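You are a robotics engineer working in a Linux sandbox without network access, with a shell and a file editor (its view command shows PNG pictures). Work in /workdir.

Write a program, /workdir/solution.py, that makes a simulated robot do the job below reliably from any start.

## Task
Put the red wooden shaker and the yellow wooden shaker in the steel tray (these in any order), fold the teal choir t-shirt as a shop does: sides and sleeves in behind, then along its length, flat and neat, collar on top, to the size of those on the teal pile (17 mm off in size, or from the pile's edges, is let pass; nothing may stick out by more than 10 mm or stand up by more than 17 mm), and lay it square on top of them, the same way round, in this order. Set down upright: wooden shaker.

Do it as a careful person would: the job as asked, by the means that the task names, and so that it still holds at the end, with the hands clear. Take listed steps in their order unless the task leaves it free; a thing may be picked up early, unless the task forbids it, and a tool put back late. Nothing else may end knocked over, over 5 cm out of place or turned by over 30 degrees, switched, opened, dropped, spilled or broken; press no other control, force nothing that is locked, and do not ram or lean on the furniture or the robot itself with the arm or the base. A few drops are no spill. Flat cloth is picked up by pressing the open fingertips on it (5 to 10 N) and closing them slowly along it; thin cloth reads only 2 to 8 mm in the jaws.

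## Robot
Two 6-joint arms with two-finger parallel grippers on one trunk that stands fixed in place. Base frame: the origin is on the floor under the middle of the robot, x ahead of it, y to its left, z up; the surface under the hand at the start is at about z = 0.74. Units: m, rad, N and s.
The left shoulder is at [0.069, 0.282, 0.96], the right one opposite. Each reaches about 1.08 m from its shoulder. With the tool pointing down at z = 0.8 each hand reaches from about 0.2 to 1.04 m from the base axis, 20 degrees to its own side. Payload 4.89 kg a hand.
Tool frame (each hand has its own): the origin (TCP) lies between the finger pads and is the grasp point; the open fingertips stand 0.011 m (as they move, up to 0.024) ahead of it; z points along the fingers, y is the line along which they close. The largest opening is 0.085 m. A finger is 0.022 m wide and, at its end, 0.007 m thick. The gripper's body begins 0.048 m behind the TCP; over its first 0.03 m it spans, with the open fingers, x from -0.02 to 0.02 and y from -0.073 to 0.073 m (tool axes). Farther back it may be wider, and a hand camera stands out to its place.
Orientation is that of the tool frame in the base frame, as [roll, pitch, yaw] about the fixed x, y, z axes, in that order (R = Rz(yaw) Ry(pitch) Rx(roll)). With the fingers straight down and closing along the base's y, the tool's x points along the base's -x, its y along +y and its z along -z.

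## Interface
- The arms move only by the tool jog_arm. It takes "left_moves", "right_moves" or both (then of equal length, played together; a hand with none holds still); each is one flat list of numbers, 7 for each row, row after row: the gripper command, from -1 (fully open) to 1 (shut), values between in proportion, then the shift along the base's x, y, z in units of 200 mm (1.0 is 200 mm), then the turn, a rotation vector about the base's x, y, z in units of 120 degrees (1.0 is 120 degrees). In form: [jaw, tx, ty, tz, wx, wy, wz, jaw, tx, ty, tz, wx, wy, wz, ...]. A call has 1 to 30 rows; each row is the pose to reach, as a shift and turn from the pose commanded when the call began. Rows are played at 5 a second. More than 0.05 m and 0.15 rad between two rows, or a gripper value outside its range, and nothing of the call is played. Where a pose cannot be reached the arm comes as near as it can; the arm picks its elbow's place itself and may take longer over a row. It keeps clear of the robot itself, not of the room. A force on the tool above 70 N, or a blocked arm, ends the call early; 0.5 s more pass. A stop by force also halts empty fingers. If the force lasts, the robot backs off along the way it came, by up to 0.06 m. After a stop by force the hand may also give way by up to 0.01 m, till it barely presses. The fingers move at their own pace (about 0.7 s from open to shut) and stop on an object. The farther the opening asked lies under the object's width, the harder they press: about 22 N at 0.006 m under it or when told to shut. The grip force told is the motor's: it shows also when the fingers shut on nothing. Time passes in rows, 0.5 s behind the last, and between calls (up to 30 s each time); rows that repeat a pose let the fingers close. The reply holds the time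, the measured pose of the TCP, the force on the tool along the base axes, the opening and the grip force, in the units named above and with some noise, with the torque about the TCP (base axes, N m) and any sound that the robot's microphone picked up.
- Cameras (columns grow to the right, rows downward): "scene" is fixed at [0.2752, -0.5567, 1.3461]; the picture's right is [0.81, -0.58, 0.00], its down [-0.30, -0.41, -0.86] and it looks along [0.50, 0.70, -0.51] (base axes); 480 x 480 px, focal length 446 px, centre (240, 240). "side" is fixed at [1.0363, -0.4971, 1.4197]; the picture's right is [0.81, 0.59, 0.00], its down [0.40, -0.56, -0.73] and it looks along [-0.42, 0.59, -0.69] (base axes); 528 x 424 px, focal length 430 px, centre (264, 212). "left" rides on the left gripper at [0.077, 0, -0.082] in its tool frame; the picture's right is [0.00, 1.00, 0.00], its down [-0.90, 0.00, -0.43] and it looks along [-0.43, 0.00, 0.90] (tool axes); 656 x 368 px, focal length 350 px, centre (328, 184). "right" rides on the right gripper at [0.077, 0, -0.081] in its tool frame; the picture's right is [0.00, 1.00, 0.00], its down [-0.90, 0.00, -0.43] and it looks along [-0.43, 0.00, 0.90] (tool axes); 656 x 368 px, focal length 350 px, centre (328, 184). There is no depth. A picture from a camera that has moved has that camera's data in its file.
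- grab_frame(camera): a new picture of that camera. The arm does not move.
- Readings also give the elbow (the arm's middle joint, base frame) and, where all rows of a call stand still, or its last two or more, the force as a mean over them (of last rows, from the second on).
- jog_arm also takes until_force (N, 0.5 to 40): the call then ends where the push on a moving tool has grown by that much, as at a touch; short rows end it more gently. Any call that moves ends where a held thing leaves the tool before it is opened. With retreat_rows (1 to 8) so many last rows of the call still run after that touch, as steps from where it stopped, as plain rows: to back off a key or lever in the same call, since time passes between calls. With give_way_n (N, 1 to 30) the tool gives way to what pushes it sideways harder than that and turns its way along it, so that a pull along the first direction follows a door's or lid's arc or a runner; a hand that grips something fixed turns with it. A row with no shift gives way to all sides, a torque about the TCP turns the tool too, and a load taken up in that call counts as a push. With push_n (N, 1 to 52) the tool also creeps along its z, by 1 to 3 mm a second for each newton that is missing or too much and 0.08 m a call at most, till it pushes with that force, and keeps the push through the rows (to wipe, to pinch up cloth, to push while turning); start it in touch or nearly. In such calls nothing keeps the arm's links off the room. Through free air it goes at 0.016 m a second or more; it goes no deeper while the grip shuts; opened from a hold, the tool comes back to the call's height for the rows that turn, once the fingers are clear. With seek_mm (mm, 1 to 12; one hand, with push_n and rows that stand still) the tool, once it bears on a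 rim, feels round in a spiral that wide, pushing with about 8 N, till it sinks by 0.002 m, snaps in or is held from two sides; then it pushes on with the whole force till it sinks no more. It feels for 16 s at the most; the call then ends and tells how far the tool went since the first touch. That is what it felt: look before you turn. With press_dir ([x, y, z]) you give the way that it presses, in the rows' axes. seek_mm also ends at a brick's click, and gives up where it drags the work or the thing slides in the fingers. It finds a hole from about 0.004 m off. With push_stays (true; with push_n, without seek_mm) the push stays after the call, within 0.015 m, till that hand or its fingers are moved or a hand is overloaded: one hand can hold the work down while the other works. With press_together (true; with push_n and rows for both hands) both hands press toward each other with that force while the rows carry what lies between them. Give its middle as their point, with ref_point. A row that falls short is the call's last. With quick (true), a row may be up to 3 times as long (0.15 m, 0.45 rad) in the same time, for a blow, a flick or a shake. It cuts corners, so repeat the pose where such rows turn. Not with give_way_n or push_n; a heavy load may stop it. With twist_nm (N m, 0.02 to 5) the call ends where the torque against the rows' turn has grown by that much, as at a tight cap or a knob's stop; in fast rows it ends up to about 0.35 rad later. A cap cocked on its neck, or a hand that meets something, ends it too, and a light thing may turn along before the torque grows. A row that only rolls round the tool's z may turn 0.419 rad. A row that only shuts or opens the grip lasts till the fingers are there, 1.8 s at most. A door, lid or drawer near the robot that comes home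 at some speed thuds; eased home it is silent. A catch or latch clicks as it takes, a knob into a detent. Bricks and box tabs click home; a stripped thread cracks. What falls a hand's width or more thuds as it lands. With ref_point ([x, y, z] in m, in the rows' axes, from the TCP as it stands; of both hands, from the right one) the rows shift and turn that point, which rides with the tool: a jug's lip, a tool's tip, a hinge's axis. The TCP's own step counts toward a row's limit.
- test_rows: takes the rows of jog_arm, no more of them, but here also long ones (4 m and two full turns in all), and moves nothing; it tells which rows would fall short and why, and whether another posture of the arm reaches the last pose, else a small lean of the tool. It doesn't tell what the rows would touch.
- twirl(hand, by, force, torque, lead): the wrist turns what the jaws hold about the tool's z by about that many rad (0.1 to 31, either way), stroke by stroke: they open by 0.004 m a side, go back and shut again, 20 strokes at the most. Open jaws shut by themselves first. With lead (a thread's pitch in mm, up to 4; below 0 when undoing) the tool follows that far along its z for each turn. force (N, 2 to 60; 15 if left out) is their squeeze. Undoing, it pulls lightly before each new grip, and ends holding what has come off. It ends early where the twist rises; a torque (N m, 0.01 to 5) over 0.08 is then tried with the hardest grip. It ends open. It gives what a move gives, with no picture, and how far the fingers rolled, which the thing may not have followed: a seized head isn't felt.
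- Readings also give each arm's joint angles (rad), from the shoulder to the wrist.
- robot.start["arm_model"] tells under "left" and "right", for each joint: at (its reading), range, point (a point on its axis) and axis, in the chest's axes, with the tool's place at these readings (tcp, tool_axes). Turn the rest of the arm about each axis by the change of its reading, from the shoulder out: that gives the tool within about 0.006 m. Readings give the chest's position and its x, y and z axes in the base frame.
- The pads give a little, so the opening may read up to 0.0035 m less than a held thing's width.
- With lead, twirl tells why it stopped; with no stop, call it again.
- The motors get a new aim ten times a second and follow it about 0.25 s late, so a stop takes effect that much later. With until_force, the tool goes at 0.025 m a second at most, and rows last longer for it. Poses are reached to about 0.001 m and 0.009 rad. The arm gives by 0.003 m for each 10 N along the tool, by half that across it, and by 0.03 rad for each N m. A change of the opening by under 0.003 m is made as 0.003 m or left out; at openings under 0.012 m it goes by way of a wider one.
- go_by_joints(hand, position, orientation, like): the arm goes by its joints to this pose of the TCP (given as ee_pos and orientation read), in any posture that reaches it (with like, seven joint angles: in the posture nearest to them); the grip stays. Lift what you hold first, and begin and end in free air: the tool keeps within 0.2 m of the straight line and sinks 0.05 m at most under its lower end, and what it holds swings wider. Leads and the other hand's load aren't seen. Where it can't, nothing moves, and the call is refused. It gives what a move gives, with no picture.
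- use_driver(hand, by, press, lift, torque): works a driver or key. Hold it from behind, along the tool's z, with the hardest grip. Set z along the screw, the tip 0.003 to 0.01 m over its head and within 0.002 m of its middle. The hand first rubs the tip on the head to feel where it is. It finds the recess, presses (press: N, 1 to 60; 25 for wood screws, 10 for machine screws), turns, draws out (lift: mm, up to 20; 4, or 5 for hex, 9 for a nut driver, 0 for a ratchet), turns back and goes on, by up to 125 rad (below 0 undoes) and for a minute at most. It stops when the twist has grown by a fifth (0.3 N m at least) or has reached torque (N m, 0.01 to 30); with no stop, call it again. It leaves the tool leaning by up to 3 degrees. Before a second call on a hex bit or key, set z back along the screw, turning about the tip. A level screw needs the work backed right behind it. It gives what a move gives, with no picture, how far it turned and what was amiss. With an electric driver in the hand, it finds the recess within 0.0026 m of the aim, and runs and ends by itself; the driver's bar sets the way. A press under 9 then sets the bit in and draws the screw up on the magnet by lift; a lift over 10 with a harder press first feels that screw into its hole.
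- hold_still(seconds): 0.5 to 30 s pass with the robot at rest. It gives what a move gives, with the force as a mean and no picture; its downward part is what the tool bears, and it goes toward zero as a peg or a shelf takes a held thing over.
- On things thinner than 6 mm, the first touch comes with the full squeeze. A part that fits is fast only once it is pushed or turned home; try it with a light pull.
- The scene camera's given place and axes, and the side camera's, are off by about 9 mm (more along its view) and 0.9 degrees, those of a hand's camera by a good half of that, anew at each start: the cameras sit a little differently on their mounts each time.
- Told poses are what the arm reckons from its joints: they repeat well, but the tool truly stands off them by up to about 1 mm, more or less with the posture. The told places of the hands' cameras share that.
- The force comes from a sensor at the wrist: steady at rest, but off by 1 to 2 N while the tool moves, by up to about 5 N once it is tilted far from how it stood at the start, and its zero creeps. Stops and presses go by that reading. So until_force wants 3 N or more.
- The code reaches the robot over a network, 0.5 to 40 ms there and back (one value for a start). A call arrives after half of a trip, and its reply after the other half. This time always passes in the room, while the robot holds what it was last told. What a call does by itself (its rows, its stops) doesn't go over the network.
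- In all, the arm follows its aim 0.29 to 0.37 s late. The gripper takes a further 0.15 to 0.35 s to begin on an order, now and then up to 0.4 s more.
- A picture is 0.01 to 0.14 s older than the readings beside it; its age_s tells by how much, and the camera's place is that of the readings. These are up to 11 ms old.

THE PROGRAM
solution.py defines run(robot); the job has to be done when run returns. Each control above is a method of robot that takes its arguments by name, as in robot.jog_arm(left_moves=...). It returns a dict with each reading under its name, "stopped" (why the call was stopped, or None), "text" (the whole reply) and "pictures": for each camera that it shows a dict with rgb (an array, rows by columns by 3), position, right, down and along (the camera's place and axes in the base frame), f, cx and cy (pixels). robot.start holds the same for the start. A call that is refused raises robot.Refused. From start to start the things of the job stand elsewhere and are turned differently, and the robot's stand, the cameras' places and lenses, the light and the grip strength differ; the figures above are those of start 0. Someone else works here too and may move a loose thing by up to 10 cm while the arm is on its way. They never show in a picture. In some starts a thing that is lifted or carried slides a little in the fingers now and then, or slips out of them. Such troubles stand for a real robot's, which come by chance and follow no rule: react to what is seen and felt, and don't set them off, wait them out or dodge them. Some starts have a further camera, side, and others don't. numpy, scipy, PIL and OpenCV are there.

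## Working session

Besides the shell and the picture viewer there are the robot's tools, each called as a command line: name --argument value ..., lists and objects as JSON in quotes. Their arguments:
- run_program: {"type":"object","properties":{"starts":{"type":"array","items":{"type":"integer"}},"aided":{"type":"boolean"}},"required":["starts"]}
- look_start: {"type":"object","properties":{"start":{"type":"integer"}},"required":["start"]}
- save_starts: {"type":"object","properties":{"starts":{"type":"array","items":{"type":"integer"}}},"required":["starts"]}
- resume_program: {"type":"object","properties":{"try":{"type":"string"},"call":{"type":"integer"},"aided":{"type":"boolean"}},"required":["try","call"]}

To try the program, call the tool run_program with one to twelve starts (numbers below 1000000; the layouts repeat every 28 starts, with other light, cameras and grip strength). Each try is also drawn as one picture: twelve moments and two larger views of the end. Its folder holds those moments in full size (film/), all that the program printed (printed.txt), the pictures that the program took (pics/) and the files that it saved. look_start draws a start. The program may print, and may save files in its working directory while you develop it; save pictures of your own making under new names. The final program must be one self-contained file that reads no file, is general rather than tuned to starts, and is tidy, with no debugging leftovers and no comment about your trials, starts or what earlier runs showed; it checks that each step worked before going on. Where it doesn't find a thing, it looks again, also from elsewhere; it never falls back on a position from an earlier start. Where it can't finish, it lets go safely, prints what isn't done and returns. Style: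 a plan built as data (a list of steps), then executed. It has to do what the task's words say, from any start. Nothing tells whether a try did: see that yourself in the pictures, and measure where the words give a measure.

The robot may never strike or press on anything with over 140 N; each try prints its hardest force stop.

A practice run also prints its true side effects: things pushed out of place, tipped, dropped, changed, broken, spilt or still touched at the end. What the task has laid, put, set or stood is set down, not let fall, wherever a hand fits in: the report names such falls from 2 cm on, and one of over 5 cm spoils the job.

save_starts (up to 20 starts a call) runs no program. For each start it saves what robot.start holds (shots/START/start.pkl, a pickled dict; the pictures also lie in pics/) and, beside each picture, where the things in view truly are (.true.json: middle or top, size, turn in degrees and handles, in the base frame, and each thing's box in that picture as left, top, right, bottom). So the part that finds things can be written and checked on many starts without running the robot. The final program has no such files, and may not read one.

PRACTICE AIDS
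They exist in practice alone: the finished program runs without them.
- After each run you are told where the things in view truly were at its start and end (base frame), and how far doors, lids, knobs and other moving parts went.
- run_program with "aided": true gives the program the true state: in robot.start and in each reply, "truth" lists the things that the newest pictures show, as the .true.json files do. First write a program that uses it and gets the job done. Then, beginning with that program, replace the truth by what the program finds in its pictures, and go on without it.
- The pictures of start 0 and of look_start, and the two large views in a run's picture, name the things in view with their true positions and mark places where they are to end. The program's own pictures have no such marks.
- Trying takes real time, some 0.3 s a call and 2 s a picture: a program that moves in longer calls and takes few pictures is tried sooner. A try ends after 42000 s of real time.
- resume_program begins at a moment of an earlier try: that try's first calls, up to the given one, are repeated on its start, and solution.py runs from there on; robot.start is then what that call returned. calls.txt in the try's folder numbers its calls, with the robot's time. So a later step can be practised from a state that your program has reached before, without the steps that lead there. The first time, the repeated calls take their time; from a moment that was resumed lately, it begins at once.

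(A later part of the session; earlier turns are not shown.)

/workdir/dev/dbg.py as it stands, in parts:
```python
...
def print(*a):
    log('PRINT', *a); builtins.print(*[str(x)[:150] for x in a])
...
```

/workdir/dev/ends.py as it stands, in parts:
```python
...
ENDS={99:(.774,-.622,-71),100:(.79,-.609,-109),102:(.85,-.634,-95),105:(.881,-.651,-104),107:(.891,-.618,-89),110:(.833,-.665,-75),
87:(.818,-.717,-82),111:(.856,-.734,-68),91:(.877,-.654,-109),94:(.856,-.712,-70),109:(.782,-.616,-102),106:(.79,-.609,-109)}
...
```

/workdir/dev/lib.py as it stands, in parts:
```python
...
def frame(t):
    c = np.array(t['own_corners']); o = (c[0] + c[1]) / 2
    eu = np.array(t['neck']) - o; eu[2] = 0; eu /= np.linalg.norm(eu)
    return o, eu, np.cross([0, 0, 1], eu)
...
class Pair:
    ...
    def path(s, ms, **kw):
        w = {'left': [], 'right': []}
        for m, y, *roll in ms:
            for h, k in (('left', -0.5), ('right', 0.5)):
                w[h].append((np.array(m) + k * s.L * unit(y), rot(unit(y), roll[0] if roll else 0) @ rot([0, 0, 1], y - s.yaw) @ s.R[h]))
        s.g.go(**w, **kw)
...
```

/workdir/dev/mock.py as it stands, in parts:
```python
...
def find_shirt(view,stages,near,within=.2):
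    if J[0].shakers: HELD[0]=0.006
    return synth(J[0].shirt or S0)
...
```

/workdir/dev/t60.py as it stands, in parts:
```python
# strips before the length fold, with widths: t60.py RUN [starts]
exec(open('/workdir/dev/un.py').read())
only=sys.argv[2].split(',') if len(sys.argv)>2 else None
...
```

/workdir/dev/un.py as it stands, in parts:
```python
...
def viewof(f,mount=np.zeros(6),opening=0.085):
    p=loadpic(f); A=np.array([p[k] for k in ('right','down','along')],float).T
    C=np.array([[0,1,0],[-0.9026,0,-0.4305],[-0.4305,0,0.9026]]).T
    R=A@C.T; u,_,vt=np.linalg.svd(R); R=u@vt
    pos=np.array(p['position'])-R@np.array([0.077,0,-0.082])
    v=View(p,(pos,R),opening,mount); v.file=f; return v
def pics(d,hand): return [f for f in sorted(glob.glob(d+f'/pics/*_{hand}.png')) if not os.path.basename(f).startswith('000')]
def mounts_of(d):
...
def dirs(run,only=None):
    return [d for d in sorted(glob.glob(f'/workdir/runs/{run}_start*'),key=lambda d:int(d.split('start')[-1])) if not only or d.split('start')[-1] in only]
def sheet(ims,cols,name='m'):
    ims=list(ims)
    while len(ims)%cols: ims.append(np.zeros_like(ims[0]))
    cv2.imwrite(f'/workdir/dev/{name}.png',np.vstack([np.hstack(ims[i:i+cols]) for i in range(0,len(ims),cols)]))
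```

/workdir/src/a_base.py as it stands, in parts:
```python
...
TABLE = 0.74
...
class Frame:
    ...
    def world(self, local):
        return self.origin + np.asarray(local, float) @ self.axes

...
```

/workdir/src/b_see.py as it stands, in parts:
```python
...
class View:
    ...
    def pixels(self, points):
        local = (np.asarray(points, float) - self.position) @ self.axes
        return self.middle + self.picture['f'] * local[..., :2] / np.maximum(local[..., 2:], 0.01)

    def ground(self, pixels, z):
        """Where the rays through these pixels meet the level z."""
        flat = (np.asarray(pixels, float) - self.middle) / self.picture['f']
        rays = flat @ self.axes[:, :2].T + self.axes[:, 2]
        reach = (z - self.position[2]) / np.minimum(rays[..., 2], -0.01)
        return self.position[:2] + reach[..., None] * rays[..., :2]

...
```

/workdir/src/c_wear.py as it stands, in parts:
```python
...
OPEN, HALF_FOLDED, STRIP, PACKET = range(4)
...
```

```bash
cd /workdir && cat > dev/t61.py <<'EOF'
# second-fold shoulder of the strips: t61.py RUN RUN ..  (one row per run)
exec(open('/workdir/dev/un.py').read())
ims=[]
for run in sys.argv[1:]:
  row=[]
  for d in dirs(run):
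    s=d.split('start')[-1]; M=mounts_of(d); allp=sorted(pics(d,'right')+pics(d,'left')); num=lambda f:int(os.path.basename(f)[:3])
    ii=[i for i in range(len(allp)-1) if 'left' in allp[i] and 'right' in allp[i+1] and num(allp[i+1])==num(allp[i])+1]
    if not ii: continue
    f=allp[ii[-1]-1]; v=viewof(f,M['right'])
    try: sh=find_shirt(v,[STRIP],v.ground(np.array([328,184.]),TABLE),.2)
    except Trouble: sh=None
    if not sh: continue
    res=.00085; V,U=np.meshgrid(.0-res*np.arange(133),.45-res*np.arange(230)); W=sh.frame.world(np.stack([U,V],-1))
    im=cv2.remap(v.picture['rgb'],v.pixels(np.dstack([W,np.full(U.shape,TABLE+.006)])).astype('f4'),None,cv2.INTER_CUBIC)[...,::-1].copy()
    im=cv2.convertScaleAbs(im,alpha=2*135/np.median(im[...,1][im[...,1]>0]),beta=-120)
    cv2.putText(im,f"{run} {s}",(4,224),0,0.45,(0,255,255)); row.append(im)
  ims+=row+[np.zeros_like(row[0])]*(12-len(row))
sheet(ims,12)
EOF
timeout 560 python dev/t61.py 030 031 038 040 041
```

```text
(no output)
```

View /workdir/dev/m.png

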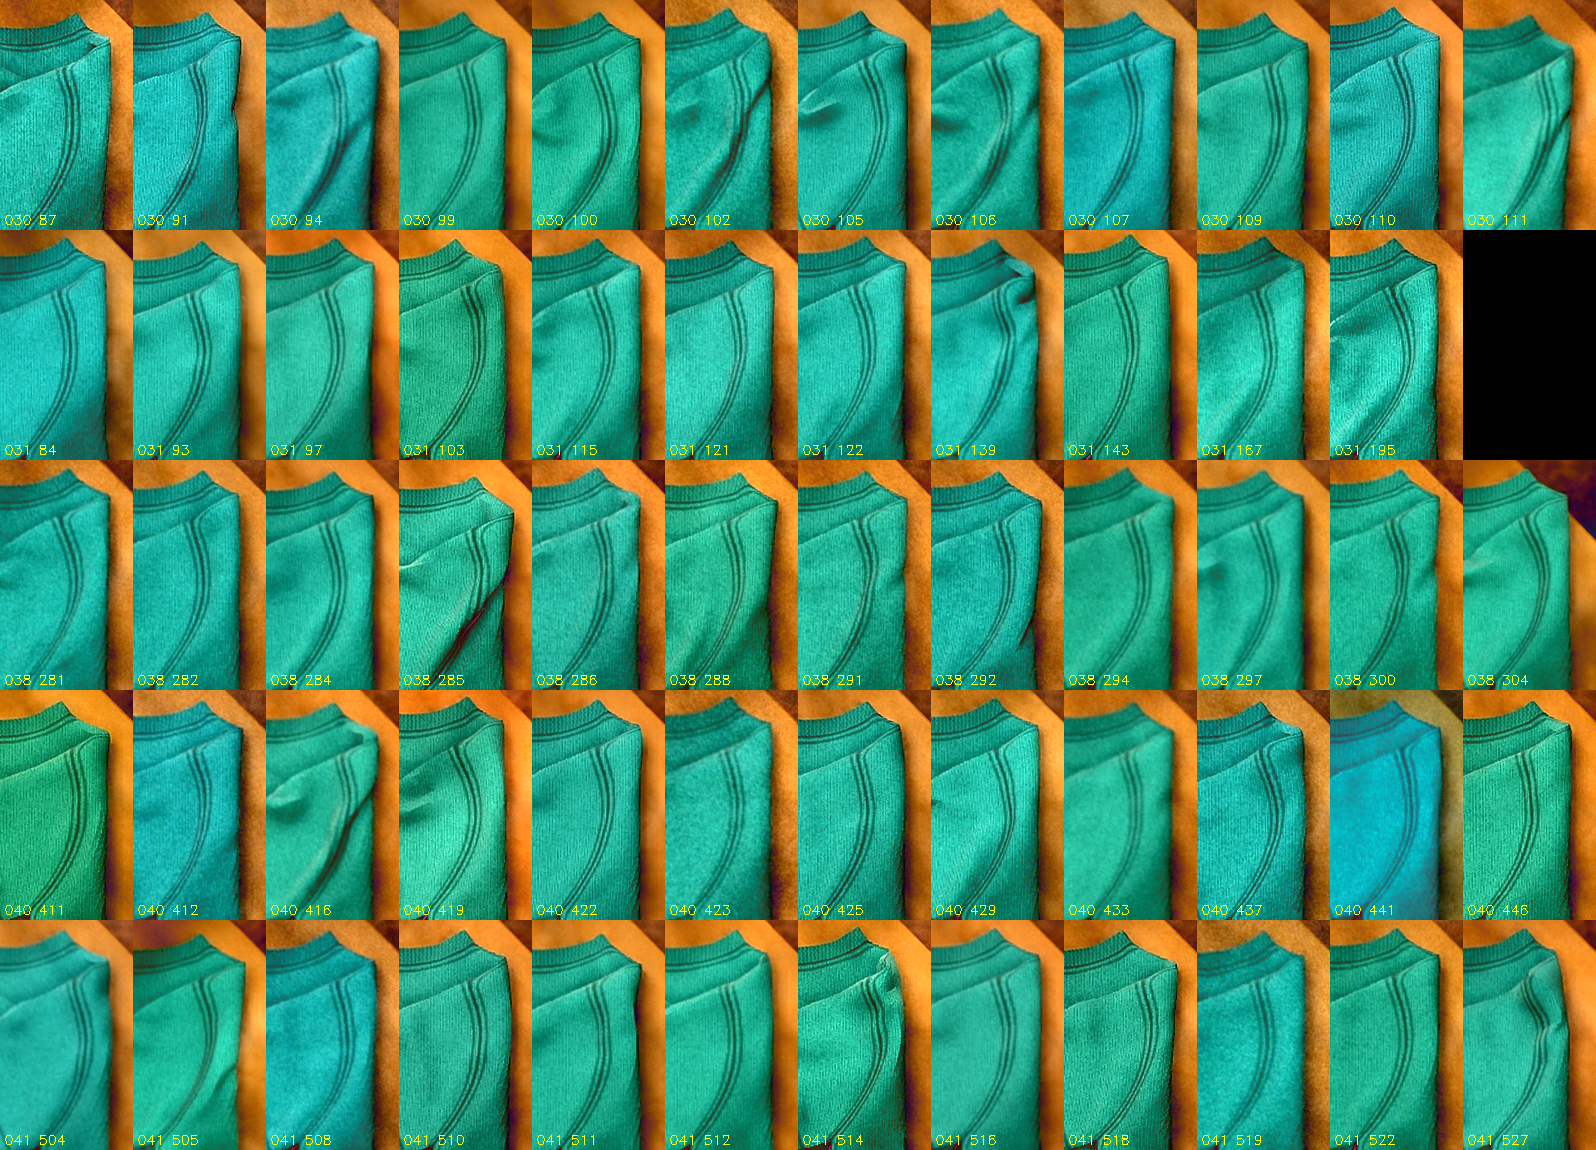

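```bash
cd /workdir && python - <<'EOF'
import numpy as np
exec(open('dev/ends.py').read())
C={514:[[0.779,-0.834],[0.969,-0.775],[0.895,-0.596],[0.723,-0.663]],512:[[0.87,-0.769],[0.965,-0.614],[0.784,-0.501],[0.698,-0.655]],
519:[[0.695,-0.74],[0.893,-0.686],[0.843,-0.509],[0.643,-0.572]],527:[[0.779,-0.703],[0.984,-0.708],[0.963,-0.524],[0.775,-0.527]],
505:[[0.647,-0.684],[0.843,-0.691],[0.839,-0.497],[0.642,-0.507]],504:[[0.963,-0.76],[1.001,-0.584],[0.817,-0.521],[0.755,-0.698]],
508:[[0.979,-0.739],[0.989,-0.549],[0.79,-0.54],[0.785,-0.717]],510:[[0.809,-0.719],[1.019,-0.687],[0.979,-0.509],[0.782,-0.543]],
511:[[0.931,-0.769],[0.99,-0.597],[0.802,-0.533],[0.737,-0.705]],516:[[0.991,-0.726],[1.038,-0.55],[0.838,-0.49],[0.793,-0.668]],
518:[[0.979,-0.719],[1.022,-0.539],[0.824,-0.489],[0.785,-0.663]],522:[[0.926,-0.745],[0.951,-0.558],[0.749,-0.533],[0.723,-0.714]]}
for s in sorted(C):
    x,y,t=ENDS[s]; a=np.radians(t+90); L=(np.array(C[s])-(x,y))@np.array([[np.cos(a),np.sin(a)],[-np.sin(a),np.cos(a)]]).T*1000
    print(s,'beyond pile edge, mm: fold %+.0f left %+.0f right %+.0f'%(-L[:,0].min()-114.5,L[:,1].max()-94.5,-L[:,1].min()-94.5),' width %.0f'%np.ptp(L[:,1]))
EOF
cmp solution.py runs/041_start504/solution.py && echo "delivered file = tested file"; python -m py_compile solution.py && awk 'length>120' solution.py; grep -n -i -E "open\(|truth|pickle|imwrite|imread|\.json|TODO|debug" solution.py
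```

```text
504 beyond pile edge, mm: fold +3 left +1 right -2  width 187
505 beyond pile edge, mm: fold -4 left -2 right +7  width 194
508 beyond pile edge, mm: fold +1 left +5 right -4  width 190
510 beyond pile edge, mm: fold -1 left -9 right +6  width 187
511 beyond pile edge, mm: fold -1 left -4 right -0  width 184
512 beyond pile edge, mm: fold +1 left -2 right +9  width 196
514 beyond pile edge, mm: fold -2 left +2 right +3  width 194
516 beyond pile edge, mm: fold -2 left -4 right +4  width 188
518 beyond pile edge, mm: fold -3 left -2 right +6  width 193
519 beyond pile edge, mm: fold -1 left -7 right +2  width 184
522 beyond pile edge, mm: fold -2 left -4 right +7  width 192
527 beyond pile edge, mm: fold -2 left -4 right -1  width 185
delivered file = tested file
```

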